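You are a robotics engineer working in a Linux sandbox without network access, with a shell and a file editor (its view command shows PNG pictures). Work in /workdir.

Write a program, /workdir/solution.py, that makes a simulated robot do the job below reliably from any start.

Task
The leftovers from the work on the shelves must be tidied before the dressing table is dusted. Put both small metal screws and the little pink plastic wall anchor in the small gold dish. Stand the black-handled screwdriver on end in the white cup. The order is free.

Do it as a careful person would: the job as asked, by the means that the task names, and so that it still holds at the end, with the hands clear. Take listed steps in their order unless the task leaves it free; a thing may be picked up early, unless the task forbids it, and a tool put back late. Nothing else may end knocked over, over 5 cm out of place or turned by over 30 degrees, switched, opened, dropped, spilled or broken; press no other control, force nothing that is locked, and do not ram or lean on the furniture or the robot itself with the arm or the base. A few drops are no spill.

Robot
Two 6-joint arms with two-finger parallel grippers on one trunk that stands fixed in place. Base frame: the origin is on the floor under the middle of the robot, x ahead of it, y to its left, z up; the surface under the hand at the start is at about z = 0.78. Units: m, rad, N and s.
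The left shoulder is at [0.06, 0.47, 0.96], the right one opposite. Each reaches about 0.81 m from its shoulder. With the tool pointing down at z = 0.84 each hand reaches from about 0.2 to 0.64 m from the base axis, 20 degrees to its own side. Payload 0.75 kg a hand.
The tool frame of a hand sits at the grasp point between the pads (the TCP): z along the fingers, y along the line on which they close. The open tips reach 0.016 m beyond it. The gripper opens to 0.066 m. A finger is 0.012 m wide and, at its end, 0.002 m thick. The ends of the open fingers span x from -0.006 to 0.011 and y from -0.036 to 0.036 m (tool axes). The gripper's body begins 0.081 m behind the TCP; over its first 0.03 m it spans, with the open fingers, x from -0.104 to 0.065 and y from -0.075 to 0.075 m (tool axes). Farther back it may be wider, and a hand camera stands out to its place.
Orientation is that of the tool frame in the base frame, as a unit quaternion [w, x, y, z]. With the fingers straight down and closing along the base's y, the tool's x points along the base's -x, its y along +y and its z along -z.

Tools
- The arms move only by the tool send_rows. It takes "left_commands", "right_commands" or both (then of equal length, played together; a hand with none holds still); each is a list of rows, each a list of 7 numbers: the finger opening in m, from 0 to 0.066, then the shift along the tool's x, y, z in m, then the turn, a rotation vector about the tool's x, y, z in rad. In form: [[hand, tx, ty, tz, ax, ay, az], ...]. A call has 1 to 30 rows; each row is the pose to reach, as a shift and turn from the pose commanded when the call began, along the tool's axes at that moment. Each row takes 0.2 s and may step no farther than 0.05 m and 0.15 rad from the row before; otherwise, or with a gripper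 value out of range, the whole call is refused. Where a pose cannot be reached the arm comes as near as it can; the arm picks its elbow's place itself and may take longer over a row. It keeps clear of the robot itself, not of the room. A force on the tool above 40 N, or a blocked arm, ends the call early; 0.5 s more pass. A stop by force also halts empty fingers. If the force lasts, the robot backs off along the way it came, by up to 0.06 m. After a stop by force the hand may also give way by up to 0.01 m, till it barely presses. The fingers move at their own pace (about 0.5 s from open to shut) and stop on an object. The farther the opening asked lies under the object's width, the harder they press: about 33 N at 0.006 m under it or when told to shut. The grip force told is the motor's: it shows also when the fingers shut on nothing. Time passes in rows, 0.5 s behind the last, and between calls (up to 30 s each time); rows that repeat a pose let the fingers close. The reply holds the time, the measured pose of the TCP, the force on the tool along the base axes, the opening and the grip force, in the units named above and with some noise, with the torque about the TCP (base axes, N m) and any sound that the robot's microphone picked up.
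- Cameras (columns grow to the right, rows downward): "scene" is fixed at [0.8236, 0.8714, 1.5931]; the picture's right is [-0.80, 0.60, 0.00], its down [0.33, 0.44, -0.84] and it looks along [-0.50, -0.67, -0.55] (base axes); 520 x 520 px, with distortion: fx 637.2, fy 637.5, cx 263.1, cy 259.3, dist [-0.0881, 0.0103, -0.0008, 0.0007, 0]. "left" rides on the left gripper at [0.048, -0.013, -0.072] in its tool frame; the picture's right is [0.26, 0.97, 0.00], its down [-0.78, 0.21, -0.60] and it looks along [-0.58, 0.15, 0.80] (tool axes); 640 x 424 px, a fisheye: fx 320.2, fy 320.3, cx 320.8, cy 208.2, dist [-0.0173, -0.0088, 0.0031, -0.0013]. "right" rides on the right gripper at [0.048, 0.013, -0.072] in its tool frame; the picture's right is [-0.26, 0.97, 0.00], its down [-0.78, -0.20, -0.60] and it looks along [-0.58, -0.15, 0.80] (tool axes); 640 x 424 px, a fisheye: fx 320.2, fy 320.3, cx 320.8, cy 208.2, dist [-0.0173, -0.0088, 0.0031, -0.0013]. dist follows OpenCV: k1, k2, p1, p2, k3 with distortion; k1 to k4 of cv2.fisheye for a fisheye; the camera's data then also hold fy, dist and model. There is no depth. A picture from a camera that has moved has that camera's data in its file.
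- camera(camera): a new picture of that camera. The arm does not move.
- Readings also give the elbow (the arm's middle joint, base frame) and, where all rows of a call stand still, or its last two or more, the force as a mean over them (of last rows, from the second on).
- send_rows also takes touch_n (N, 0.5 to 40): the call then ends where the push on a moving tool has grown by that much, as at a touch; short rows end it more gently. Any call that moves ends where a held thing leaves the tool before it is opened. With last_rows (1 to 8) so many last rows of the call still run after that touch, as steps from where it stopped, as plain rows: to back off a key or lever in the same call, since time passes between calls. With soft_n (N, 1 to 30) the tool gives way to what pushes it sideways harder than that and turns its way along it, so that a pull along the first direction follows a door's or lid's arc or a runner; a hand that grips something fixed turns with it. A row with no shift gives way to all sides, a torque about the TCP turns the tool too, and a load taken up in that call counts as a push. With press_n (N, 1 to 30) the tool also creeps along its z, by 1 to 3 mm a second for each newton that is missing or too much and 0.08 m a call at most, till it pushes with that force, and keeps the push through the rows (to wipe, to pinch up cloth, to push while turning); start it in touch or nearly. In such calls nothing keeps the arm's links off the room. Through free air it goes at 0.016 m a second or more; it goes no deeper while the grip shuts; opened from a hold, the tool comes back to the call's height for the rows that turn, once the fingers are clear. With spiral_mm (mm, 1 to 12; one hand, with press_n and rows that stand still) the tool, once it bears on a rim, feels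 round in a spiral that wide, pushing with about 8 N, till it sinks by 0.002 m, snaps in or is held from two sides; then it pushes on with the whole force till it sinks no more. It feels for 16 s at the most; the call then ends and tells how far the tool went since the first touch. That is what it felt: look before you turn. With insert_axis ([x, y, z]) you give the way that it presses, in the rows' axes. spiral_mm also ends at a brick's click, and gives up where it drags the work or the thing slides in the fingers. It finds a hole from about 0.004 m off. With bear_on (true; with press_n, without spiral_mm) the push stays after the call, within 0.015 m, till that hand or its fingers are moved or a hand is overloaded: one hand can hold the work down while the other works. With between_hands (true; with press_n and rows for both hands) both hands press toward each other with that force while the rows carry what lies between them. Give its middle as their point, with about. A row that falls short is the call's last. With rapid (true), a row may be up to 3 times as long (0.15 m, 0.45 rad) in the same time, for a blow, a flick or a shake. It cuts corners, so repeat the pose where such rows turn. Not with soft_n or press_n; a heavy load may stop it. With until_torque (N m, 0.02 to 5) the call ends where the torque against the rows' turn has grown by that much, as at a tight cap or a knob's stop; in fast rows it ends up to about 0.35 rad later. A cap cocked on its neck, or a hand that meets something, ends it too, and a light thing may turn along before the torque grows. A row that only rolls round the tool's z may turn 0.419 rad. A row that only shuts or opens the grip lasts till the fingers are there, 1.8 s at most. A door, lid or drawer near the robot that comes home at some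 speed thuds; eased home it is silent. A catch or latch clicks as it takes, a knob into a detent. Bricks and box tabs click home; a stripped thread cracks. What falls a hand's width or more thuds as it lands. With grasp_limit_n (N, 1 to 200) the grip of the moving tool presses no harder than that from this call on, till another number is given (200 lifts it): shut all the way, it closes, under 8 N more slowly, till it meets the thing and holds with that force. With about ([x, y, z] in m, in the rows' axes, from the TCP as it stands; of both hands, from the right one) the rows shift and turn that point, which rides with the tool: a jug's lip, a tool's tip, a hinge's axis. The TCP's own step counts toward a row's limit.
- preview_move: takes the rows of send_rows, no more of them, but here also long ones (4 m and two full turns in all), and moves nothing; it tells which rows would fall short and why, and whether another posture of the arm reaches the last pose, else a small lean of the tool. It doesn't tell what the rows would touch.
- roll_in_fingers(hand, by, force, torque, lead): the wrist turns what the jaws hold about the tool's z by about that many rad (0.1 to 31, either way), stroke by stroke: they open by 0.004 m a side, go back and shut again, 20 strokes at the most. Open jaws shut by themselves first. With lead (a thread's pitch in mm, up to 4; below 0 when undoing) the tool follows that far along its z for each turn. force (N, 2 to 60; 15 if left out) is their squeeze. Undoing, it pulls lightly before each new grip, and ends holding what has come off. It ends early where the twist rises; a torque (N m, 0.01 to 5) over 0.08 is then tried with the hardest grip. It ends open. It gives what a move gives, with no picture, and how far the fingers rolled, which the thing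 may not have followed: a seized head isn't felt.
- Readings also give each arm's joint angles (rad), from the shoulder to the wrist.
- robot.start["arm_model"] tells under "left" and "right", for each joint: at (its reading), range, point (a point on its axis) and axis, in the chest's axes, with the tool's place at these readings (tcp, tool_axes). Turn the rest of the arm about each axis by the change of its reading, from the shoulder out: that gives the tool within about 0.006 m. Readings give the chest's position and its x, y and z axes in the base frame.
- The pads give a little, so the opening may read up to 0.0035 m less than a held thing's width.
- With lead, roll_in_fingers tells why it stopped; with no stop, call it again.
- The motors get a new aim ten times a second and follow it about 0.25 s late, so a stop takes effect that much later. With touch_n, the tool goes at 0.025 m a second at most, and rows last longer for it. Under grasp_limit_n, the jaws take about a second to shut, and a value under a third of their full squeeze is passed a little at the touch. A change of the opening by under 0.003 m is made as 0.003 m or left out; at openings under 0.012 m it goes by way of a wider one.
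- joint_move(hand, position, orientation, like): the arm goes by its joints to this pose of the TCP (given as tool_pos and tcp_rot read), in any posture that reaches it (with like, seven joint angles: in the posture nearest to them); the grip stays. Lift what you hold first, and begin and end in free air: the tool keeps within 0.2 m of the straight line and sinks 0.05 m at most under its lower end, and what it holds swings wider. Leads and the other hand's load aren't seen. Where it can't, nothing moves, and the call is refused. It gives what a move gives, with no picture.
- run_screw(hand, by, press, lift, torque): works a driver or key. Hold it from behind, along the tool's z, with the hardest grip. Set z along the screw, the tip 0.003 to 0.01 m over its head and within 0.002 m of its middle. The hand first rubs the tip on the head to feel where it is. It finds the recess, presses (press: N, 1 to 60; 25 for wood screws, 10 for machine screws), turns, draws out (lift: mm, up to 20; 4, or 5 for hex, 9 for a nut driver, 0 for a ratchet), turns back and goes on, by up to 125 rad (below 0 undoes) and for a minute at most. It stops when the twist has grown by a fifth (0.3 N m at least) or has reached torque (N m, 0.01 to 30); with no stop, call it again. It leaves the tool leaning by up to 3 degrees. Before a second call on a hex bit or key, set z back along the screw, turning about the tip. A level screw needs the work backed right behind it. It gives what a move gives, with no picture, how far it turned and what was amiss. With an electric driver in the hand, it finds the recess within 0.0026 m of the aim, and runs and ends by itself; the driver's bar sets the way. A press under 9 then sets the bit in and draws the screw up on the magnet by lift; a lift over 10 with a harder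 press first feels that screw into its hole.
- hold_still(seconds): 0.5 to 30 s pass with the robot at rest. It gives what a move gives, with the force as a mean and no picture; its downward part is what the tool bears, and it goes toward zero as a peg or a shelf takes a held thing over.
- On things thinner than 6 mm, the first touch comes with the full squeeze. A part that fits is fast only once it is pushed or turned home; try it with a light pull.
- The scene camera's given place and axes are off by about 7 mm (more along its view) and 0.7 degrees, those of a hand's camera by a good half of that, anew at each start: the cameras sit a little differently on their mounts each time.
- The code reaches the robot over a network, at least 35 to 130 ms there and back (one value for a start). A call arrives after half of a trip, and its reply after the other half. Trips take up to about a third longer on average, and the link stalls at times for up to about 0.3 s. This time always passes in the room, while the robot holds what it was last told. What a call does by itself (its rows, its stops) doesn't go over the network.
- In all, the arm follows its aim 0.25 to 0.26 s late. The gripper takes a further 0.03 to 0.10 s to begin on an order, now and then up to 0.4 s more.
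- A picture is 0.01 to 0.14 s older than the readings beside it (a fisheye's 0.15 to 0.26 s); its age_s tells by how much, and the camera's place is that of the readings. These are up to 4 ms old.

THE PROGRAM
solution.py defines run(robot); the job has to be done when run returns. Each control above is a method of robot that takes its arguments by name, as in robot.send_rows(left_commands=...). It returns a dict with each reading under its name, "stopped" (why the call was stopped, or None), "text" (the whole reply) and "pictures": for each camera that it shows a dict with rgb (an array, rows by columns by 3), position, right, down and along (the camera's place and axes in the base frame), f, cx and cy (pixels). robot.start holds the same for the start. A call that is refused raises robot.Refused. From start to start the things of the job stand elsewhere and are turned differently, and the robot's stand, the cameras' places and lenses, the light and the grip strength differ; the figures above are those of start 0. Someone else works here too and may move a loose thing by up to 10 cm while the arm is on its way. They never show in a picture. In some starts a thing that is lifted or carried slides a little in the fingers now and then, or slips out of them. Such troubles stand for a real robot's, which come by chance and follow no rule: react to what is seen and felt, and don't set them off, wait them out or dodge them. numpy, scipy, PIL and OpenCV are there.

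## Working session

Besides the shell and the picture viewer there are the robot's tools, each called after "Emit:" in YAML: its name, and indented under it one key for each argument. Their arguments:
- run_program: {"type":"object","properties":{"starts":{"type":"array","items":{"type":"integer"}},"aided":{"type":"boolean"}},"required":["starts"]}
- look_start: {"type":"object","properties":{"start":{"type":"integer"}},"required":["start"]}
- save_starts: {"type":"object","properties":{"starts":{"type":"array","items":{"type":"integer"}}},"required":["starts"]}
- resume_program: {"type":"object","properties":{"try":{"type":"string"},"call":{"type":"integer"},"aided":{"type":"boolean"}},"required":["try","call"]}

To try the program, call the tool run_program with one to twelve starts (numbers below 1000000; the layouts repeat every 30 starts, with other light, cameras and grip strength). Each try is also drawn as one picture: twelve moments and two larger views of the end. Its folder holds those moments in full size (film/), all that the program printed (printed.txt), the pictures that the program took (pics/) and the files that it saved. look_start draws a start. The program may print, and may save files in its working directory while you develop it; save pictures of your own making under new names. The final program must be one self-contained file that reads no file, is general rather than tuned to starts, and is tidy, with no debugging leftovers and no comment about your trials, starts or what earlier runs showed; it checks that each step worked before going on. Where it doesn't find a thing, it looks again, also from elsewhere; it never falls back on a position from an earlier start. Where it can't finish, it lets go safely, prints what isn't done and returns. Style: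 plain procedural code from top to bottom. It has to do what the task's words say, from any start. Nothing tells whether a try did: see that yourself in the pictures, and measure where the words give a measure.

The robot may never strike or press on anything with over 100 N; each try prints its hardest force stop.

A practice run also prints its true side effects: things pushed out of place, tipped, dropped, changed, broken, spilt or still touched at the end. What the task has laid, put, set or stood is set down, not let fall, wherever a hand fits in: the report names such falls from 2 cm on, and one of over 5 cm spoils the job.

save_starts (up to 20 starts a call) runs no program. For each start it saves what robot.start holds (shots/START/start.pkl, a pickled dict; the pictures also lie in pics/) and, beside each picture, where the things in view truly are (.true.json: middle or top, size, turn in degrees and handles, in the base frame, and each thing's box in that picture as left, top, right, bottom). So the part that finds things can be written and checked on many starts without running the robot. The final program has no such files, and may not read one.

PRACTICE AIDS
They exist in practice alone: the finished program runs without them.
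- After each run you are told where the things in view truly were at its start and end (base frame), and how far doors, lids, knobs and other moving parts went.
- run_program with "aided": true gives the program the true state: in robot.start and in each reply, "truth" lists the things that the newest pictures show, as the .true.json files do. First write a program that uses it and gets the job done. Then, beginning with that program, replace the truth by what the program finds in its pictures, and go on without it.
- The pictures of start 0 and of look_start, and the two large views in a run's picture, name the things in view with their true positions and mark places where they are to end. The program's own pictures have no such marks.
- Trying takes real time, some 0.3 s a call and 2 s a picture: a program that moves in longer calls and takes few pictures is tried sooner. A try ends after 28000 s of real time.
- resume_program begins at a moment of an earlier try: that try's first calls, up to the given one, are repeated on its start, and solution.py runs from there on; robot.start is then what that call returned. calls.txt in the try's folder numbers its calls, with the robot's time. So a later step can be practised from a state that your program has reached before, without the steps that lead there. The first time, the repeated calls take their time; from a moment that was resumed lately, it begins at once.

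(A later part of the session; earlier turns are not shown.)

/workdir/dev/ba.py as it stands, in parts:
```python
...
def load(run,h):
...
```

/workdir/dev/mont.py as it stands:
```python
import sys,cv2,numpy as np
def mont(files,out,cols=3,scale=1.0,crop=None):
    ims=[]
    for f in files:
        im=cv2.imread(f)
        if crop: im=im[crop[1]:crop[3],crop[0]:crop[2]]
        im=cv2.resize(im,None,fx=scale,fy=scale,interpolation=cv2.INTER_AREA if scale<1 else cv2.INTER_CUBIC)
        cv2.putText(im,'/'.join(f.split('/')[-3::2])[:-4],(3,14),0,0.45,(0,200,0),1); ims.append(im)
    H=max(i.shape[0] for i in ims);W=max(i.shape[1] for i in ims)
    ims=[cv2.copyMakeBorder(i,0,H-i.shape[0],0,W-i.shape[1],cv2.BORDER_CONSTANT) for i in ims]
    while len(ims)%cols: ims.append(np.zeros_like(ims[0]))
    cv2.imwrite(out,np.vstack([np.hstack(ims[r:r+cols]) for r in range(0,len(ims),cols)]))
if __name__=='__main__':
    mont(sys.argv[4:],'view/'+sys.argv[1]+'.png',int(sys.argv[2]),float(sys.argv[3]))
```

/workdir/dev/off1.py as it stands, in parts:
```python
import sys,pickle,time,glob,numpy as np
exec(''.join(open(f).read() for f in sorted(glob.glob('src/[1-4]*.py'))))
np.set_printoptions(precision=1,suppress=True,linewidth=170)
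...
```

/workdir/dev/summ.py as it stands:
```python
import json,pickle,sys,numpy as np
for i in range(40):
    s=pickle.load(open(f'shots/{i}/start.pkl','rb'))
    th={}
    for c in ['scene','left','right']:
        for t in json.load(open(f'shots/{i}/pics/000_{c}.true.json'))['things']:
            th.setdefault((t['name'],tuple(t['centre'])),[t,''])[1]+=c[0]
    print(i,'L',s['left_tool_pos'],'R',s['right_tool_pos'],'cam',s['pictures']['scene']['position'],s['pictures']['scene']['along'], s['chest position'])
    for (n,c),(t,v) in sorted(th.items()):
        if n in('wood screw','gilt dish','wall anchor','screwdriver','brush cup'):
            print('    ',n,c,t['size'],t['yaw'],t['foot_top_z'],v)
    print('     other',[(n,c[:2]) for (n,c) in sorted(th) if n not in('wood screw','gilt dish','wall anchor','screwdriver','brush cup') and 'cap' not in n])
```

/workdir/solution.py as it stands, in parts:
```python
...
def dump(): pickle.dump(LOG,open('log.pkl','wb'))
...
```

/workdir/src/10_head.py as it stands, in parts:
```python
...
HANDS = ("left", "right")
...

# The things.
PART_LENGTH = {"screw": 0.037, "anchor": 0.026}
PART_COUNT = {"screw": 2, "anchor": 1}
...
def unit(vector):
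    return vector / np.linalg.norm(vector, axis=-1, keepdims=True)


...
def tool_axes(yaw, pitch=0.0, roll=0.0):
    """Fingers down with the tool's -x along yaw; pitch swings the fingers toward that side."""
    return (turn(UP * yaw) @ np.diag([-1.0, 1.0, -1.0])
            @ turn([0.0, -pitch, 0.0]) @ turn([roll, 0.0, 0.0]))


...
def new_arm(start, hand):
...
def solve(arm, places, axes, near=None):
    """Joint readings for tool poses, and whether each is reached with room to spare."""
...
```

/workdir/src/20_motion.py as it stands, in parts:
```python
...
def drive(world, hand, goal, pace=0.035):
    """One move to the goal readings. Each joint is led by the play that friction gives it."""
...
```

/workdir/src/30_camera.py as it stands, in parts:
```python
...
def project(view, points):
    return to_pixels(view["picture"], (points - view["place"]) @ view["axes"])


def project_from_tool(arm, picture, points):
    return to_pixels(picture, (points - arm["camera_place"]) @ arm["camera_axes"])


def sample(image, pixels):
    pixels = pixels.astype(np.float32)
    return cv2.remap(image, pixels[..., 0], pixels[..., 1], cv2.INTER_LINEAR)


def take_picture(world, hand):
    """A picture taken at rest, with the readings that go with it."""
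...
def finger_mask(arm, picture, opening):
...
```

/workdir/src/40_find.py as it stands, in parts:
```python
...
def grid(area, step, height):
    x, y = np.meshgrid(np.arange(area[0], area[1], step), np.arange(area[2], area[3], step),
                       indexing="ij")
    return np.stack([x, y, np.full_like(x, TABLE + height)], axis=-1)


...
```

```bash
cd /workdir && python dev/summ.py | head -70; ls view runs/004_start5 runs/004_start5/pics | head -90; cat dev/layout.py
```

```text
0 L [0.3472, 0.321, 1.0721] R [0.2894, -0.0237, 1.0692] cam [0.8236 0.8714 1.5931] [-0.5015 -0.6707 -0.5465] [-0.0001, -0.0002, 0.96]
     brush cup (0.329, -0.09, 0.833) [0.084, 0.08, 0.105] 143.0 [0.78, 0.885] slr
     gilt dish (0.382, 0.289, 0.792) [0.08, 0.08, 0.024] -149.0 [0.78, 0.804] slr
     screwdriver (0.278, 0.06, 0.79) [0.178, 0.024, 0.022] -179.0 [0.777, 0.803] slr
     wall anchor (0.33, 0.002, 0.783) [0.026, 0.007, 0.007] -33.0 [0.78, 0.787] slr
     wood screw (0.289, 0.293, 0.784) [0.038, 0.008, 0.009] 154.0 [0.778, 0.789] slr
     wood screw (0.432, 0.055, 0.784) [0.038, 0.008, 0.009] -138.0 [0.778, 0.789] slr
     other [('lipstick', (0.54, 0.18)), ('makeup brush', (0.59, -0.13)), ('makeup brush', (0.59, -0.07)), ('microfiber cloth', (0.625, 0.39)), ('nail polish', (0.53, 0.02))]
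1 L [0.2986, 0.1914, 1.1065] R [0.2809, -0.0709, 1.0702] cam [ 0.8479 -0.3428  1.941 ] [-0.4666  0.3071 -0.8295] [0.0001, 0.0002, 0.96]
     brush cup (0.431, -0.176, 0.833) [0.084, 0.08, 0.105] 63.0 [0.78, 0.885] slr
     gilt dish (0.342, 0.324, 0.792) [0.08, 0.08, 0.024] -106.0 [0.78, 0.804] slr
     screwdriver (0.39, -0.054, 0.79) [0.178, 0.024, 0.022] 150.0 [0.777, 0.803] slr
     wall anchor (0.418, 0.06, 0.783) [0.026, 0.007, 0.007] 94.0 [0.78, 0.787] slr
     wood screw (0.325, 0.031, 0.784) [0.038, 0.008, 0.009] -31.0 [0.778, 0.789] slr
     wood screw (0.522, 0.085, 0.784) [0.038, 0.008, 0.009] -64.0 [0.778, 0.789] slr
     other [('lipstick', (0.59, 0.13)), ('makeup brush', (0.64, -0.18)), ('makeup brush', (0.64, -0.12)), ('middle table drawer', (0.469, -0.051)), ('nail polish', (0.58, -0.03))]
2 L [0.3361, 0.2507, 1.1093] R [0.2862, -0.0448, 1.0698] cam [-0.2285  0.4736  1.509 ] [ 0.5208 -0.5282 -0.6706] [-0.0001, -0.0001, 0.9599]
     brush cup (0.283, -0.161, 0.833) [0.084, 0.08, 0.105] -69.0 [0.78, 0.885] slr
     gilt dish (0.311, 0.261, 0.792) [0.08, 0.08, 0.024] 31.0 [0.78, 0.804] slr
     screwdriver (0.409, -0.121, 0.79) [0.178, 0.024, 0.022] -56.0 [0.777, 0.803] slr
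     wall anchor (0.413, 0.168, 0.783) [0.026, 0.007, 0.007] -138.0 [0.78, 0.787] slr
     wood screw (0.274, 0.058, 0.784) [0.038, 0.008, 0.009] -98.0 [0.778, 0.789] slr
     wood screw (0.486, 0.212, 0.784) [0.038, 0.008, 0.009] 23.0 [0.778, 0.789] slr
     other [('lipstick', (0.54, 0.18)), ('lipstick', (0.59, 0.1)), ('makeup brush', (0.59, -0.13)), ('makeup brush', (0.59, -0.07)), ('nail polish', (0.53, 0.02))]
3 L [0.3123, 0.1679, 1.0983] R [0.2792, -0.0794, 1.0705] cam [0.7459 0.0932 1.6241] [-0.5262 -0.0534 -0.8487] [-0.0003, 0.0, 0.9599]
     brush cup (0.418, -0.127, 0.833) [0.084, 0.08, 0.105] -165.0 [0.78, 0.885] slr
     gilt dish (0.429, 0.263, 0.792) [0.08, 0.08, 0.024] -21.0 [0.78, 0.804] slr
     screwdriver (0.448, 0.039, 0.79) [0.178, 0.024, 0.022] 90.0 [0.777, 0.803] slr
     wall anchor (0.339, 0.0, 0.783) [0.026, 0.007, 0.007] -37.0 [0.78, 0.787] slr
     wood screw (0.351, 0.067, 0.784) [0.038, 0.008, 0.009] 34.0 [0.778, 0.789] slr
     wood screw (0.515, 0.026, 0.784) [0.038, 0.008, 0.009] 95.0 [0.778, 0.789] slr
     other [('lipstick', (0.59, 0.13)), ('makeup brush', (0.64, -0.18)), ('makeup brush', (0.64, -0.12)), ('middle table drawer', (0.469, -0.051)), ('nail polish', (0.58, -0.03))]
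4 L [0.2716, 0.1028, 1.0711] R [0.3083, -0.1744, 1.0714] cam [ 0.3332 -0.7148  1.396 ] [-0.093   0.8255 -0.5567] [0.0001, -0.0, 0.9601]
     brush cup (0.314, -0.243, 0.833) [0.084, 0.08, 0.105] 154.0 [0.78, 0.885] slr
     gilt dish (0.433, 0.255, 0.792) [0.08, 0.08, 0.024] -7.0 [0.78, 0.804] slr
     screwdriver (0.413, -0.152, 0.79) [0.178, 0.024, 0.022] -80.0 [0.777, 0.803] slr
     wall anchor (0.359, 0.007, 0.783) [0.026, 0.007, 0.007] 44.0 [0.78, 0.787] slr
     wood screw (0.292, 0.061, 0.784) [0.038, 0.008, 0.009] 76.0 [0.778, 0.789] slr
     wood screw (0.426, -0.024, 0.784) [0.038, 0.008, 0.009] -121.0 [0.778, 0.789] slr
     other [('lipstick', (0.54, 0.13)), ('lipstick', (0.59, 0.05)), ('makeup brush', (0.59, -0.18)), ('makeup brush', (0.59, -0.12)), ('nail polish', (0.53, -0.03)), ('nail polish', (0.62, -0.05))]
5 L [0.3151, 0.1624, 1.071] R [0.2667, -0.1145, 1.072] cam [0.7561 0.3265 1.5766] [-0.5173 -0.4132 -0.7495] [-0.0001, -0.0001, 0.9601]
     brush cup (0.422, -0.268, 0.833) [0.084, 0.08, 0.105] 83.0 [0.78, 0.885] slr
     gilt dish (0.428, 0.227, 0.792) [0.08, 0.08, 0.024] -41.0 [0.78, 0.804] slr
     screwdriver (0.269, 0.087, 0.79) [0.178, 0.024, 0.022] 116.0 [0.777, 0.803] slr
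     wall anchor (0.328, -0.096, 0.783) [0.026, 0.007, 0.007] -111.0 [0.78, 0.787] slr
     wood screw (0.452, 0.101, 0.784) [0.038, 0.008, 0.009] -143.0 [0.778, 0.789] slr
     wood screw (0.526, 0.165, 0.784) [0.038, 0.008, 0.009] 169.0 [0.778, 0.789] slr
     other [('lipstick', (0.54, 0.13)), ('lipstick', (0.59, 0.05)), ('lipstick', (0.65, 0.16)), ('makeup brush', (0.59, -0.18)), ('makeup brush', (0.59, -0.12)), ('nail polish', (0.53, -0.03))]
6 L [0.3553, 0.2206, 1.0717] R [0.2822, -0.0658, 1.0697] cam [ 0.8315 -0.5007  1.3979] [-0.5725  0.5662 -0.593 ] [0.0001, 0.0, 0.9599]
     brush cup (0.477, -0.227, 0.833) [0.084, 0.08, 0.105] 60.0 [0.78, 0.885] slr
     gilt dish (0.456, 0.255, 0.792) [0.08, 0.08, 0.024] 84.0 [0.78, 0.804] slr
     screwdriver (0.401, -0.109, 0.79) [0.178, 0.024, 0.022] -13.0 [0.777, 0.803] slr
     wall anchor (0.408, 0.058, 0.783) [0.026, 0.007, 0.007] -92.0 [0.78, 0.787] slr
     wood screw (0.418, 0.164, 0.784) [0.038, 0.008, 0.009] 83.0 [0.778, 0.789] slr
     wood screw (0.546, 0.223, 0.784) [0.038, 0.008, 0.009] -40.0 [0.778, 0.789] slr
     other [('lipstick', (0.54, 0.18)), ('lipstick', (0.59, 0.1)), ('lipstick', (0.65, 0.21)), ('makeup brush', (0.59, -0.13)), ('makeup brush', (0.59, -0.07)), ('nail polish', (0.53, 0.02))]
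7 L [0.3149, 0.2762, 1.1669] R [0.2892, -0.0167, 1.0701] cam [ 0.6429 -0.6022  1.9719] [-0.2829  0.4547 -0.8446] [-0.0, 0.0001, 0.9599]
     brush cup (0.39, -0.28, 0.833) [0.084, 0.08, 0.105] 149.0 [0.78, 0.885] slr
     gilt dish (0.377, 0.305, 0.792) [0.08, 0.08, 0.024] -30.0 [0.78, 0.804] slr
     screwdriver (0.438, 0.083, 0.79) [0.178, 0.024, 0.022] 11.0 [0.777, 0.803] slr
     wall anchor (0.264, 0.128, 0.783) [0.026, 0.007, 0.007] 150.0 [0.78, 0.787] slr
     wood screw (0.274, 0.17, 0.784) [0.038, 0.008, 0.009] 29.0 [0.778, 0.789] slr
     wood screw (0.533, 0.236, 0.784) [0.038, 0.008, 0.009] -139.0 [0.778, 0.789] slr
     other [('lipstick', (0.54, 0.18)), ('lipstick', (0.59, 0.1)), ('makeup brush', (0.59, -0.13)), ('makeup brush', (0.59, -0.07)), ('middle table drawer', (0.419, -0.001)), ('nail polish', (0.53, 0.02))]
8 L [0.2777, 0.0857, 1.094] R [0.3148, -0.1628, 1.0717] cam [ 0.3006 -0.7763  1.4329] [ 0.0473  0.8123 -0.5813] [0.0, 0.0, 0.96]
     brush cup (0.476, -0.324, 0.833) [0.084, 0.08, 0.105] -4.0 [0.78, 0.885] slr
     gilt dish (0.476, 0.098, 0.792) [0.08, 0.08, 0.024] -12.0 [0.78, 0.804] slr
     screwdriver (0.38, -0.083, 0.79) [0.178, 0.024, 0.022] -168.0 [0.777, 0.803] slr
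     wall anchor (0.34, -0.027, 0.783) [0.026, 0.007, 0.007] -35.0 [0.78, 0.787] slr
     wood screw (0.401, 0.005, 0.784) [0.038, 0.008, 0.009] 81.0 [0.778, 0.789] slr
runs/004_start5:
calls.txt
film
film.png
log.pkl
pics
printed.txt
solution.py

runs/004_start5/pics:
000_left.json
000_left.png
000_right.json
000_right.png
000_scene.json
000_scene.png
004_left.json
004_left.png
008_left.json
008_left.png
011_left.json
011_left.png
015_left.json
015_left.png
018_left.json
018_left.png
022_left.json
022_left.png
025_left.json
025_left.png
029_left.json
029_left.png
032_left.json
032_left.png
036_left.json
036_left.png
039_left.json
039_left.png
043_left.json
043_left.png
046_left.json
046_left.png
050_left.json
050_left.png
053_left.json
053_left.png
057_left.json
057_left.png
062_right.json
062_right.png
065_right.json
065_right.png
068_right.json
068_right.png
072_right.json
072_right.png
075_right.json
075_right.png
079_right.json
079_right.png
082_right.json
082_right.png
086_right.json
086_right.png
089_right.json
089_right.png
093_right.json
093_right.png
096_right.json
096_right.png
100_right.json
100_right.png
103_right.json
103_right.png
107_right.json
107_right.png
110_right.json
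110_right.png
114_right.json
114_right.png

view:
hands.png
layouts.png
m.png
m2.png
scenes.png
import json,pickle,sys,numpy as np,cv2
tiles=[]
for i in range(30):
    th={}
    for k in (i,i+30):
      if k>=40 or k!=i: continue
      for c in ['scene','left','right']:
        for t in json.load(open(f'shots/{k}/pics/000_{c}.true.json'))['things']:
            th.setdefault((t['name'],tuple(t['centre'])),[t,''])[1]+=c[0]
    im=np.full((220,330,3),255,np.uint8)
    P=lambda x,y:(int((0.42-y)*400),int((0.70-x)*400))
    for (n,c),(t,v) in th.items():
        if 'size' not in t or 'drawer' in n: continue
        col={'wood screw':(0,0,0),'gilt dish':(0,160,220),'wall anchor':(200,0,255),'screwdriver':(255,0,0),'brush cup':(0,150,0)}.get(n,(150,150,150))
        if n in('gilt dish','brush cup'):
            cv2.circle(im,P(*c[:2]),16,col,1);continue
        a=np.radians(t['yaw']);u=np.array([np.cos(a),np.sin(a)]);w=np.array([-u[1],u[0]])
        pts=[P(*(np.array(c[:2])+u*t['size'][0]/2*s1+w*t['size'][1]/2*s2)) for s1,s2 in((1,1),(1,-1),(-1,-1),(-1,1))]
        cv2.polylines(im,[np.array(pts)],True,col,1)
        if n=='screwdriver': cv2.circle(im,P(*(np.array(c[:2])+u*0.089)),3,(0,0,255),-1)
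    cv2.putText(im,str(i),(3,15),0,0.5,(0,0,0))
    cv2.line(im,P(0.2,0.42),P(0.2,-0.42),(200,200,200))
    cv2.line(im,P(0.2,0.0),P(0.7,0.0),(230,230,230))
    cv2.rectangle(im,(0,0),(329,219),(0,0,0))
    tiles.append(im)
cv2.imwrite('view/layouts.png',np.vstack([np.hstack(tiles[r*5:r*5+5]) for r in range(6)]))
ims=[cv2.resize(cv2.imread(f'shots/{i}/pics/000_scene.png'),(390,390),interpolation=cv2.INTER_AREA) for i in range(1,13)]
cv2.imwrite('view/scenes.png',np.vstack([np.hstack(ims[r*4:r*4+4]) for r in range(3)]))Traceback (most recent call last):
  File "/workdir/dev/summ.py", line 8, in <module>
    print(i,'L',s['left_tool_pos'],'R',s['right_tool_pos'],'cam',s['pictures']['scene']['position'],s['pictures']['scene']['along'], s['chest position'])
    ~~~~~^^^^^^^^^^^^^^^^^^^^^^^^^^^^^^^^^^^^^^^^^^^^^^^^^^^^^^^^^^^^^^^^^^^^^^^^^^^^^^^^^^^^^^^^^^^^^^^^^^^^^^^^^^^^^^^^^^^^^^^^^^^^^^^^^^^^^^^^^^^^^^^^
BrokenPipeError: [Errno 32] Broken pipe
```

View /workdir/start0/pics/000_scene.png

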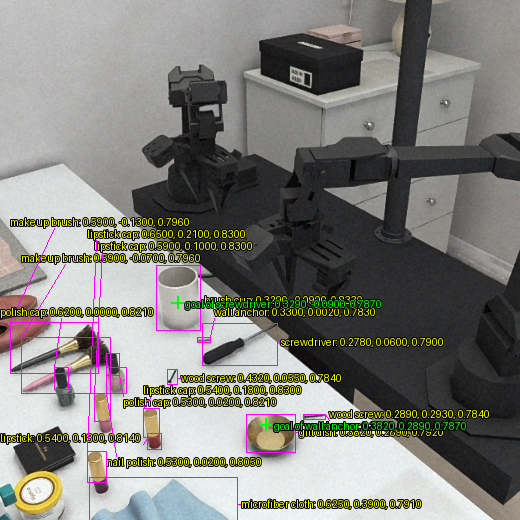

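View /workdir/view/layouts.png

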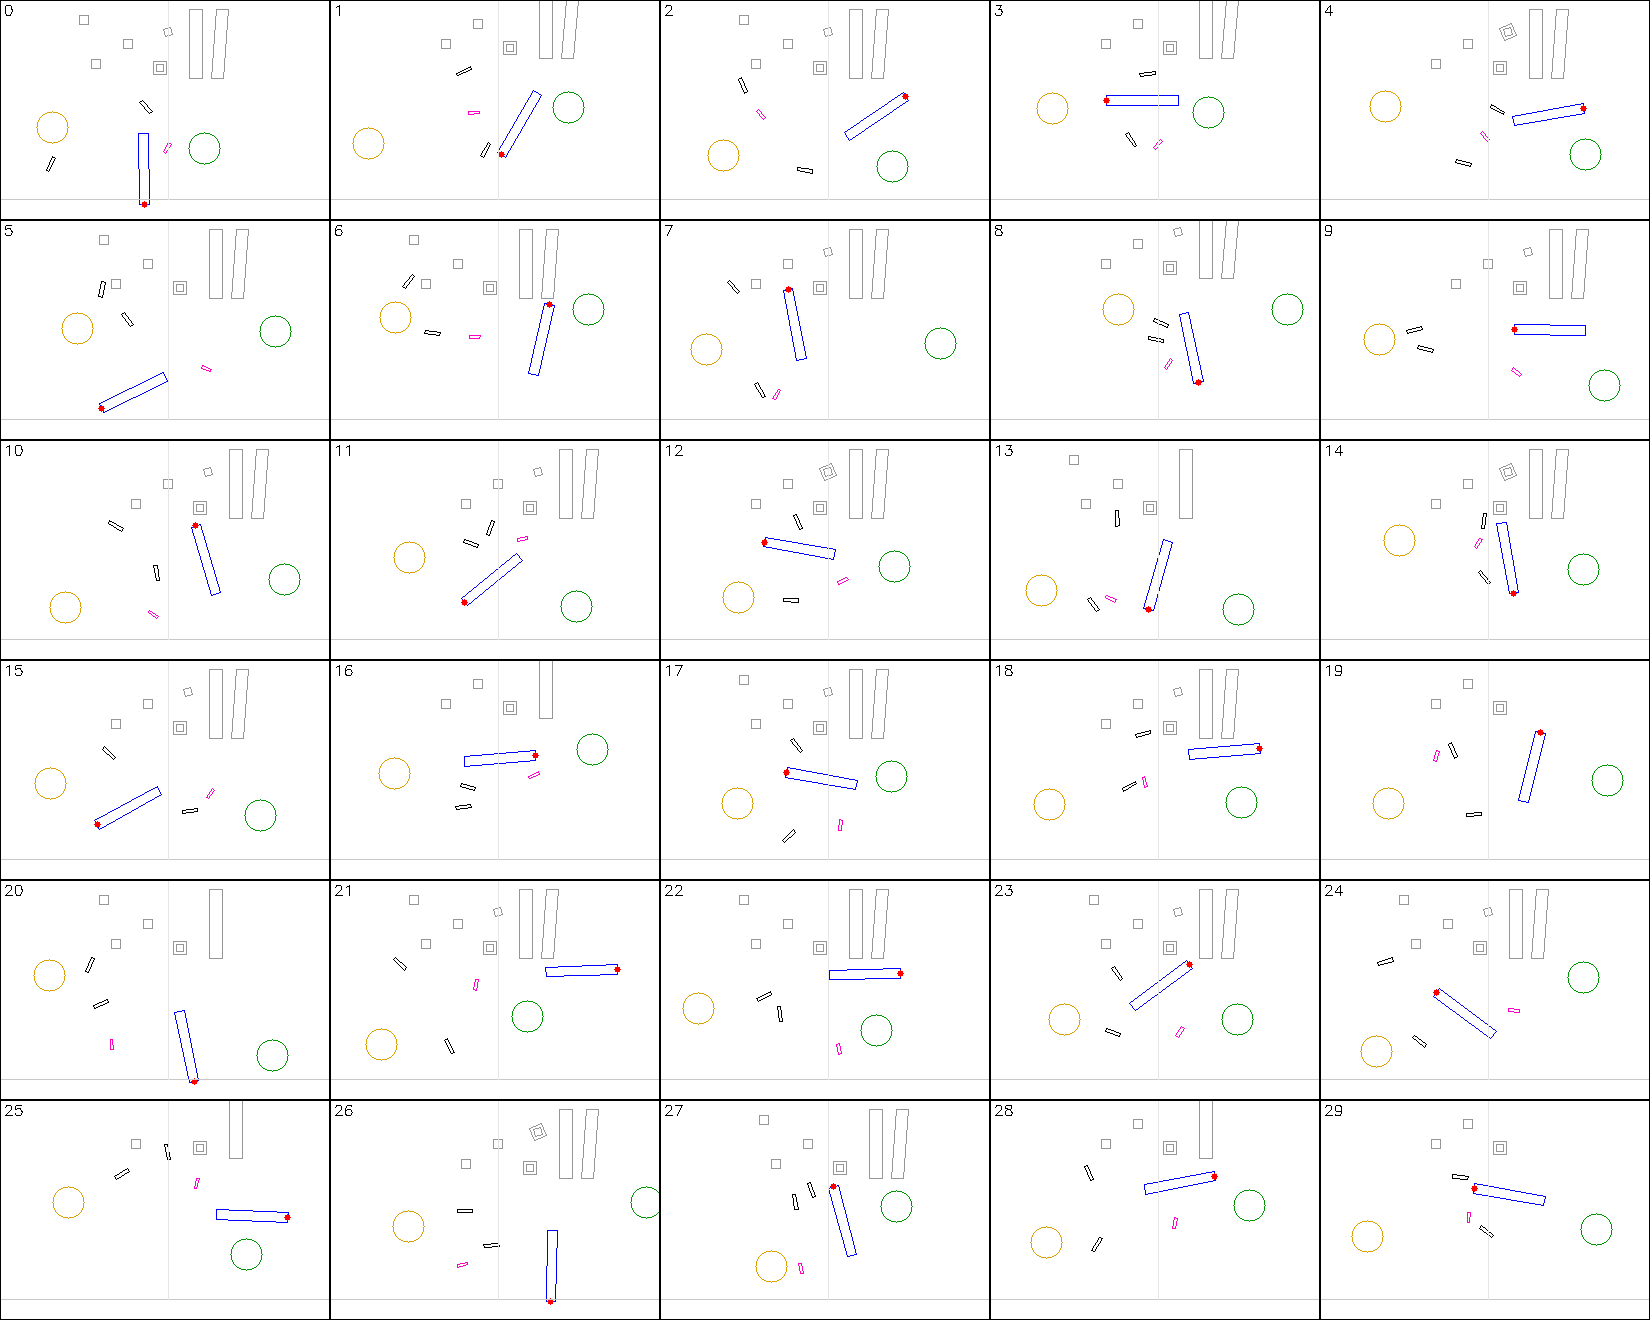

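```bash
cd /workdir && python dev/mont.py m 3 1.0 runs/004_start5/pics/0{04,11,22,32,62,72}_*.png && cat dev/e2.py && python - <<'E'
import pickle,numpy as np
s=pickle.load(open('shots/0/start.pkl','rb'))
print(s['arm_model'])
print([k for k in s])
E
```

```text
def run(robot):
    upd(robot.start,'start')
    rng=np.random.default_rng(1)
    park={'left':[0.25,0.42,1.08],'right':[0.25,-0.42,1.08]}
    far(robot,'right',park['right'],lean('right',park['right'],30,0),0.066,'park')
    for h,sg in(('left',1),('right',-1)):
        L=[(0.36,0.25,1.02,0,0,0),(0.36,0.10,1.02,0,0,0),(0.46,0.10,1.02,0,15,0),(0.46,0.25,1.02,0,0,0),(0.42,0.2,0.96,-50,0,0),(0.42,0.05,0.98,-90,20,0),
           (0.50,0.15,1.0,-130,10,0),(0.40,0.15,1.0,-60,10,25),(0.40,0.15,1.0,-30,10,-25),(0.35,0.12,0.98,30,0,0),(0.40,0.05,0.96,60,25,0),(0.38,0.02,0.96,0,30,0),
           (0.36,0.25,1.02,0,0,0),(0.36,0.25,0.95,-40,-15,0),(0.36,0.20,1.0,-45,45,0),(0.36,0.25,1.02,0,0,0)]
        for k,(x,y,z,yaw,o,sd) in enumerate(L):
            p=np.array([x,y*sg,z]);R=lean(h,p,yaw*sg,o,sd*sg)
            far(robot,h,p,R,0.066,f'{h}{k}')
            robot.hold_still(seconds=0.5)
            snap(robot,h,f'{h}{k}')
        far(robot,h,park[h],lean(h,park[h],-30*sg,0),0.066,'park')
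    dump()
{'left': {'at': [0.47822, -0.1124, 0.0, 1.65928, 0.00157, 1.605, 0.47735], 'range': [[-3.05433, 3.05433], [-1.81514, 1.22173], [0.0, 0.0], [0.03491, 3.10669], [-3.05433, 3.05433], [-1.8326, 2.19911], [-3.05433, 3.05433]], 'point': [[0.06, 0.47, -0.048], [0.06, 0.47, 0.0], [0.06, 0.47, 0.0], [0.0826, 0.4583, 0.3048], [0.2602, 0.3663, 0.3096], [0.3489, 0.3203, 0.312], [0.3479, 0.3206, 0.2072]], 'axis': [[0.0, 0.0, -1.0], [0.4601, 0.8879, 0.0], [0.0, 0.0, 0.0], [0.4601, 0.8879, 0.0], [-0.8876, 0.46, -0.0239], [0.4602, 0.8878, -0.0016], [0.0098, -0.0033, 0.9999]], 'slides': [False, False, False, False, False, False, False], 'tcp': [0.347, 0.3209, 0.1122], 'tool_axes': [[-1.0, 0.0, 0.009], [0.0, 1.0, 0.0033], [-0.009, 0.0033, -1.0]]}, 'right': {'at': [1.09589, 0.61104, 0.0, 0.62919, 0.00105, 1.91602, 1.0945], 'range': [[-3.05433, 3.05433], [-1.81514, 1.22173], [0.0, 0.0], [0.03491, 3.10669], [-3.05433, 3.05433], [-1.8326, 2.19911], [-3.05433, 3.05433]], 'point': [[0.06, -0.47, -0.0481], [0.06, -0.47, 0.0], [0.06, -0.47, 0.0], [0.161, -0.2736, 0.2115], [0.2475, -0.1053, 0.2765], [0.2908, -0.0212, 0.3089], [0.29, -0.0225, 0.2042]], 'axis': [[0.0, 0.0, 1.0], [-0.8893, 0.4573, 0.0], [0.0, 0.0, 0.0], [-0.8893, 0.4573, 0.0], [0.4325, 0.8412, 0.3246], [-0.8895, 0.457, 0.0009], [-0.0075, -0.0126, -0.9999]], 'slides': [False, False, False, False, False, False, False], 'tcp': [0.2893, -0.0237, 0.1092], 'tool_axes': [[-1.0, -0.0008, 0.0067], [-0.0009, 0.9999, -0.0126], [-0.0067, -0.0126, -0.9999]]}}
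['stopped', 'text', 't', 'left_tool_pos', 'left_tcp_rot', 'left_force', 'left_ft_torque', 'left_width', 'left_grasp_force', 'left_joint angles', 'left_elbow', 'right_tool_pos', 'right_tcp_rot', 'right_force', 'right_ft_torque', 'right_width', 'right_grasp_force', 'right_joint angles', 'right_elbow', 'chest position', 'chest axes', 'pictures', 'arm_model']
```

View /workdir/view/m.png

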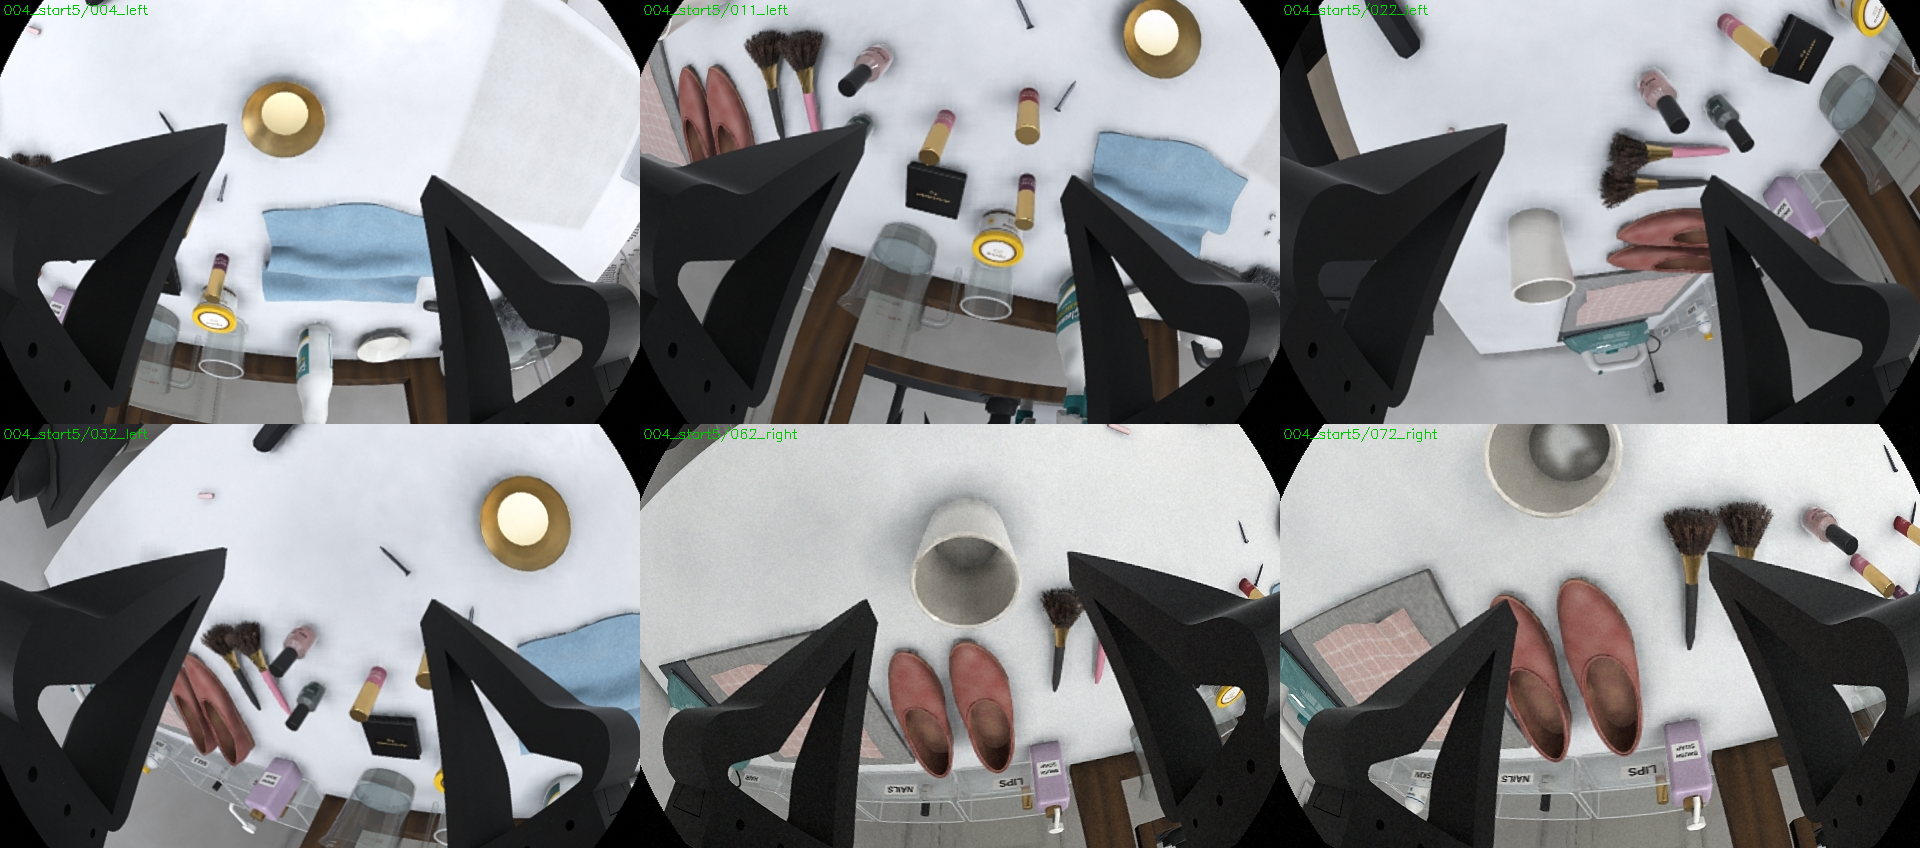

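```bash
cd /workdir && df -h . | tail -1 && rm -f dev/ba.pkl && cat > dev/cover.py <<'E'
import sys,pickle,time,glob,numpy as np
exec(''.join(open(f).read() for f in sorted(glob.glob('src/[1-4]*.py'))))
np.set_printoptions(precision=2,suppress=True,linewidth=170)
st=pickle.load(open('shots/0/start.pkl','rb'))
SURVEY=[(0.24,0.28,1.03,0,-5,0),(0.24,0.06,1.03,10,-5,0),(0.33,0.03,1.0,-15,0,-10),(0.44,0.06,1.0,0,12,-12),(0.53,0.14,1.0,-125,5,15),(0.50,0.28,1.03,-75,-5,0),(0.38,0.30,0.99,-20,0,15),(0.32,0.17,0.97,45,10,0)]
PARK=(0.25,0.42,1.08,0,0,0)
pts=grid(AREA,0.004,0.0);cnt=np.zeros(pts.shape[:2])
for h,sg in (('left',1),('right',-1)):
    arm=new_arm(st,h);p=st['pictures'][h]
    tcp,tool=arm['tcp'],arm['tool']
    arm['camera_place']=tool.T@(np.array(p['position'])-tcp);arm['camera_axes']=tool.T@np.array([p['right'],p['down'],p['along']]).T
    usable=~finger_mask(arm,p,OPEN);r,c=np.indices(usable.shape);usable&=np.hypot(c-p['cx'],r-p['cy'])<1.03*p['f']
    for x,y,z,yaw,pi,ro in SURVEY+[PARK]:
        R=tool_axes(*np.radians([yaw*sg,pi,ro*sg]));P=np.array([x,y*sg,z])
        q,ok=solve(arm,P,R);print(h,q[0],ok,R[:,2])
        v=dict(picture=p,place=P+R@arm['camera_place'],axes=R@arm['camera_axes'])
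        if (x,y,z)!=PARK[:3]: cnt+=(sample(usable.astype(np.float32),project(v,pts))>0.99)&(unit(v['place']-pts)[...,2]>0.55)
im=cv2.applyColorMap((np.clip(cnt/10,0,1)*255).astype(np.uint8)[::-1,::-1],cv2.COLORMAP_JET)
im=cv2.resize(im,None,fx=4,fy=4,interpolation=0)
for x in np.arange(0.2,0.71,0.1):
  for y in np.arange(-0.5,0.51,0.1):
    i,j=int((x-AREA[0])/0.004),int((y-AREA[2])/0.004)
    cv2.putText(im,str(int(cnt[i,j])),(im.shape[1]-j*4,im.shape[0]-i*4),0,0.5,(255,255,255),2)
cv2.imwrite('view/m.png',im)
E
python dev/cover.py
```

```text
/dev/vda        252G  1.8G   80G   3% /
left [ 0.77 -0.27  1.96  0.06  1.51  0.76] [ True] [-0.09  0.   -1.  ]
left [1.12 0.32 1.23 0.08 1.61 1.29] [ True] [-0.09 -0.02 -1.  ]
left [ 1.07  0.74  0.65 -0.13  1.88  0.77] [ True] [ 0.04  0.17 -0.98]
left [ 0.93  1.01  0.3  -0.32  2.02  0.81] [False] [ 0.2   0.21 -0.96]
left [0.57 2.24 0.7  3.09 2.41 1.46] [False] [-0.26  0.08 -0.96]
left [ 0.44  0.48  0.99 -0.07  1.73 -0.88] [ True] [-0.02  0.08 -1.  ]
left [ 0.34  0.03  1.79  0.27  1.33 -0.07] [ True] [-0.09 -0.24 -0.97]
left [ 0.94  0.18  1.66 -0.18  1.34  1.77] [ True] [ 0.12  0.12 -0.98]
left [ 0.26 -0.53  2.    0.    1.68  0.26] [ True] [ 0.  0. -1.]
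right [ 0.77 -0.27  1.96  0.06  1.51  0.76] [ True] [-0.09  0.   -1.  ]
right [1.12 0.33 1.23 0.08 1.61 1.3 ] [ True] [-0.09  0.02 -1.  ]
right [ 1.07  0.74  0.65 -0.13  1.88  0.77] [ True] [ 0.04 -0.17 -0.98]
right [ 0.93  1.02  0.3  -0.32  2.02  0.81] [False] [ 0.2  -0.21 -0.96]
right [0.57 2.24 0.7  3.09 2.41 1.46] [False] [-0.26 -0.08 -0.96]
right [ 0.44  0.48  0.98 -0.07  1.73 -0.88] [ True] [-0.02 -0.08 -1.  ]
right [ 0.35  0.03  1.79  0.27  1.33 -0.07] [ True] [-0.09  0.24 -0.97]
right [ 0.94  0.18  1.66 -0.18  1.34  1.77] [ True] [ 0.12 -0.12 -0.98]
right [ 0.26 -0.53  2.    0.    1.68  0.26] [ True] [ 0.  0. -1.]
```

View /workdir/view/m.png

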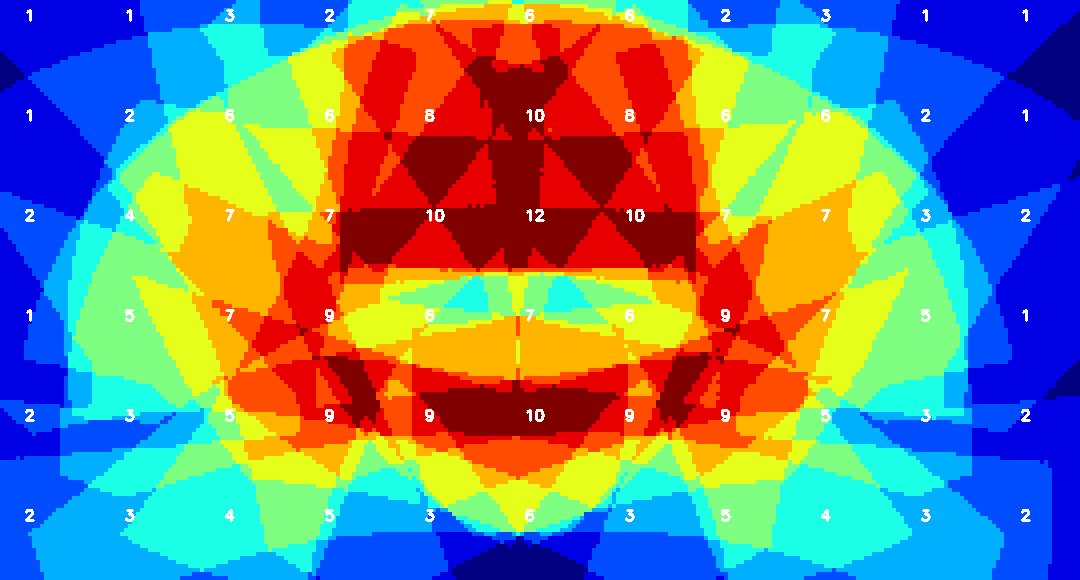

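```bash
cd /workdir && sed -i 's/^SURVEY=.*/SURVEY=[(0.24,0.30,1.04,0,-5,0),(0.23,0.06,1.04,10,-5,0),(0.32,0.04,1.02,-10,5,-12),(0.42,0.08,1.0,0,20,-15),(0.48,0.12,1.0,-90,18,18),(0.52,0.22,1.0,-125,0,15),(0.42,0.32,1.03,-20,0,15),(0.33,0.2,0.98,45,10,0)]/' dev/cover.py && python dev/cover.py | head -9
```

```text
left [ 0.71 -0.32  1.97  0.06  1.56  0.71] [ True] [-0.09  0.   -1.  ]
left [1.14 0.31 1.22 0.09 1.63 1.32] [ True] [-0.09 -0.02 -1.  ]
left [ 1.1   0.65  0.75 -0.2   1.86  0.89] [ True] [ 0.12  0.19 -0.97]
left [ 0.98  0.66  0.84 -0.43  1.67  0.99] [ True] [ 0.33  0.26 -0.91]
left [ 0.54  0.94  0.32  0.46  1.96 -0.92] [False] [-0.31 -0.29 -0.9 ]
left [ 0.51  2.38  0.3   0.02  3.9  -1.64] [False] [-0.21  0.15 -0.97]
left [ 0.26  0.11  1.55  0.26  1.5  -0.11] [ True] [-0.09 -0.24 -0.97]
left [ 0.88  0.11  1.71 -0.18  1.34  1.7 ] [ True] [ 0.12  0.12 -0.98]
left [ 0.26 -0.53  2.    0.    1.68  0.26] [ True] [ 0.  0. -1.]
```

View /workdir/view/m.png

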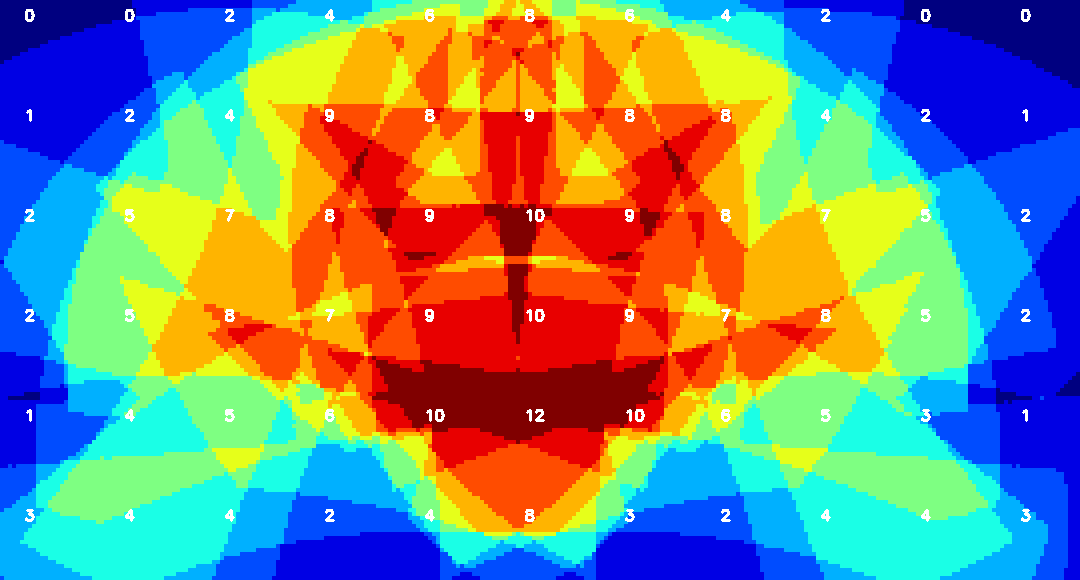

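```bash
cd /workdir && sed -i 's/^SURVEY=.*/SURVEY=[(0.24,0.30,1.04,0,-5,0),(0.22,0.06,1.04,10,-5,0),(0.32,0.04,1.02,-10,0,12),(0.43,0.07,1.0,0,15,12),(0.50,0.12,1.0,-90,12,-15),(0.53,0.23,1.0,-125,-5,-15),(0.42,0.32,1.03,-20,0,-15),(0.33,0.2,0.98,45,10,0)]/' dev/cover.py && python dev/cover.py | head -9
python - <<'E'
import re
s=open('/workdir/src/10_head.py').read()
s=s.replace('''# The things.
''','''# Poses of the left hand as x, y, z and yaw, pitch, roll in degrees; the right hand mirrors them.
REST = (0.25, 0.42, 1.08, 0, 0, 0)
SURVEY = ((0.24, 0.30, 1.04, 0, -5, 0), (0.22, 0.06, 1.04, 10, -5, 0),
          (0.32, 0.04, 1.02, -10, 0, 12), (0.43, 0.07, 1.00, 0, 15, 12),
          (0.50, 0.12, 1.00, -90, 12, -15), (0.53, 0.23, 1.00, -125, -5, -15),
          (0.42, 0.32, 1.03, -20, 0, -15), (0.33, 0.20, 0.98, 45, 10, 0))

# The things.
''')
open('/workdir/src/10_head.py','w').write(s)
E
cat > dev/rec.py <<'E'


# ================= development recorder
import pickle as _pickle, time as _time, traceback as _tb
_LOG = []
def note(*a):
    _LOG.append(('note', a))
    with open('notes.txt', 'a') as f:
        print(len([1 for e in _LOG if e[0] not in ('note',)]) - 1, *[np.round(x, 4) if isinstance(x, (np.ndarray, float)) else x for x in a], file=f)
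class _Rec:
    def __init__(self, robot):
        self._r = robot; self.start = robot.start; self.Refused = robot.Refused
        self._keep('start', {}, robot.start)
    def _keep(self, name, kw, r):
        r = dict(r); r['pictures'] = {c: {k: v for k, v in p.items() if k != 'rgb'} for c, p in r.get('pictures', {}).items()}
        _LOG.append((name, kw, r))
    def __getattr__(self, name):
        def call(**kw):
            r = getattr(self._r, name)(**kw); self._keep(name, kw, r)
            if r.get('stopped'): note('STOPPED', name, r['stopped'])
            return r
        return call
_run = run
def run(robot):
    t = _time.process_time()
    try:
        _run(_Rec(robot))
    except Exception:
        note(_tb.format_exc()); raise
    finally:
        note('cpu', _time.process_time() - t)
        _pickle.dump(_LOG, open('log.pkl', 'wb'))
E
cat > dev/e4.py <<'E'
def listed_pose(world, hand, entry):
    side = 1 if hand == "left" else -1
    x, y, z, yaw, pitch, roll = entry
    axes = tool_axes(*np.radians([side * yaw, pitch, side * roll]))
    return solve(world["arms"][hand], [x, side * y, z], axes)[0][0]

def run(robot):
    world = {"robot": robot, "readings": robot.start, "arms": {hand: new_arm(robot.start, hand) for hand in HANDS}}
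    drive(world, "right", listed_pose(world, "right", REST))
    for hand in HANDS:
        for entry in SURVEY:
            g = listed_pose(world, hand, entry)
            drive(world, hand, g)
            v = take_picture(world, hand)
            note(hand, (v["joints"] - g) * 1000)
        drive(world, hand, listed_pose(world, hand, REST))
E
cat src/*.py dev/e4.py dev/rec.py > solution.py
```

```text
left [ 0.71 -0.32  1.97  0.06  1.56  0.71] [ True] [-0.09  0.   -1.  ]
left [1.16 0.29 1.25 0.09 1.62 1.34] [ True] [-0.09 -0.02 -1.  ]
left [0.97 0.4  1.16 0.15 1.43 0.78] [ True] [-0.04 -0.2  -0.98]
left [ 0.84  0.44  1.2  -0.05  1.18  0.83] [ True] [ 0.25 -0.21 -0.94]
left [ 0.67  0.5   1.09 -0.01  1.22 -0.87] [ True] [ 0.26 -0.2  -0.94]
left [ 0.49  0.41  1.22 -0.06  1.24 -1.69] [ True] [ 0.26 -0.08 -0.96]
left [ 0.53  0.13  1.53 -0.26  1.53  0.19] [ True] [ 0.09  0.24 -0.97]
left [ 0.88  0.11  1.71 -0.18  1.34  1.7 ] [ True] [ 0.12  0.12 -0.98]
left [ 0.26 -0.53  2.    0.    1.68  0.26] [ True] [ 0.  0. -1.]
```

Emit:
run_program:
  starts: [14]
  aided: true

```text
start 14: the program ran to its end; ended at 60 s after 51 calls; force stops 0; side effects: none; picture: runs/006_start14/film.png
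truly, at the start (base frame, m): wood screw middle [0.356, 0.009, 0.784], turned 40.0 degrees; gilt dish middle [0.448, 0.222, 0.792], turned 125.0 degrees; wood screw middle [0.497, 0.01, 0.784], turned 170.0 degrees; wall anchor middle [0.442, 0.024, 0.783], turned 148.0 degrees; screwdriver middle [0.405, -0.049, 0.79], turned -170.0 degrees; brush cup middle [0.376, -0.239, 0.833], turned 116.0 degrees; polish cap middle [0.53, -0.03, 0.821], turned 90.0 degrees; makeup brush middle [0.59, -0.18, 0.796], turned 176.0 degrees; makeup brush middle [0.59, -0.12, 0.796], turned -180.0 degrees; nail polish middle [0.53, -0.03, 0.805], turned 90.0 degrees; lipstick cap middle [0.54, 0.13, 0.83], turned 90.0 degrees; polish cap middle [0.62, -0.05, 0.821], turned 110.0 degrees; lipstick middle [0.54, 0.13, 0.814], turned 90.0 degrees; lipstick cap middle [0.59, 0.05, 0.83], turned 90.0 degrees; nail polish middle [0.62, -0.05, 0.805], turned 110.0 degrees; middle table drawer middle [0.419, -0.051, 0.671], slid to 0.0 (shut 0.0, open 0.33)
truly, at the end (base frame, m): wood screw middle [0.356, 0.009, 0.784], turned 40.0 degrees; gilt dish middle [0.448, 0.222, 0.792], turned 125.0 degrees; wood screw middle [0.497, 0.01, 0.784], turned 170.0 degrees; wall anchor middle [0.442, 0.024, 0.783], turned 148.0 degrees; screwdriver middle [0.405, -0.049, 0.79], turned -170.0 degrees; brush cup middle [0.376, -0.239, 0.833], turned 116.0 degrees; bead bracelet middle [0.283, 0.803, 0.99], turned 90.0 degrees; bead bracelet middle [0.283, 0.817, 0.99], turned 90.0 degrees
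truly, parts that move: middle table drawer slides from 0 (shut) to 330 (open) mm: 0 at the start, 0 to 0 on the way, 0 at the end; glass cleaner trigger turns from 0 (shut) to 20 (open) degrees: -0 at the start, -0 to -0 on the way, -0 at the end; soap pump slides from 0 (shut) to 13 (open) mm: -0 at the start, -0 to -0 on the way, -0 at the end
```

```bash
cd /workdir && cat runs/006_start14/notes.txt; head -8 runs/006_start14/calls.txt; ls runs/006_start14/pics | head -12; python dev/mont.py m 4 0.7 $(ls runs/006_start14/pics/*.png | grep -v /000_)
```

```text
4 left [ -5.821  -10.2697  -1.8357   7.5408   5.7059  -5.1919]
7 left [ 3.877  21.4735  2.752  -5.7652 -6.2472  4.6825]
10 left [-5.9533 -0.7288 -3.1266  5.7308  3.7128 -3.7375]
13 left [-2.8502 -1.3469  2.0488  9.1083  6.71   -7.4022]
16 left [ 1.3911  4.6904 -5.8528  5.4042 -0.1659 -1.7128]
19 left [-2.1842  2.3141  2.8505  0.8562 -4.4756  4.5008]
22 left [ 1.3424 -9.9467  7.0431 -0.3232 -7.8905 -4.8003]
25 left [  2.2019  -0.713  -11.2938  -5.2116  10.0405   9.0408]
29 right [ -3.9803  19.9125 -14.1682   0.5628   3.7889  -7.4449]
32 right [ 1.8191  9.5216  4.4571 -6.7314 -2.0709  2.5429]
35 right [-2.0623 -1.7577  0.6826  5.7742 -2.1307 -1.9189]
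38 right [ 3.078  -0.3764  1.8141  2.1752  9.8961  0.4008]
41 right [-1.8031  0.7579 -8.291   7.5051  2.1164 -2.0255]
44 right [-3.3604 -4.466  20.1598  2.9552 -9.1053  1.1815]
47 right [  1.2353  -6.8791   4.7031  -0.2951 -14.7289   0.9277]
50 right [ 5.2168  4.4777 -9.7328 -7.153  15.2163  3.9061]
51 cpu 0.2358
1 2.4 s send_rows
2 4.3 s send_rows
3 5.3 s hold_still
4 5.4 s camera
5 7.5 s send_rows
6 8.6 s hold_still
7 8.7 s camera
8 10.0 s send_rows
000_left.json
000_left.png
000_right.json
000_right.png
000_scene.json
000_scene.png
005_left.json
005_left.png
008_left.json
008_left.png
012_left.json
012_left.png
```

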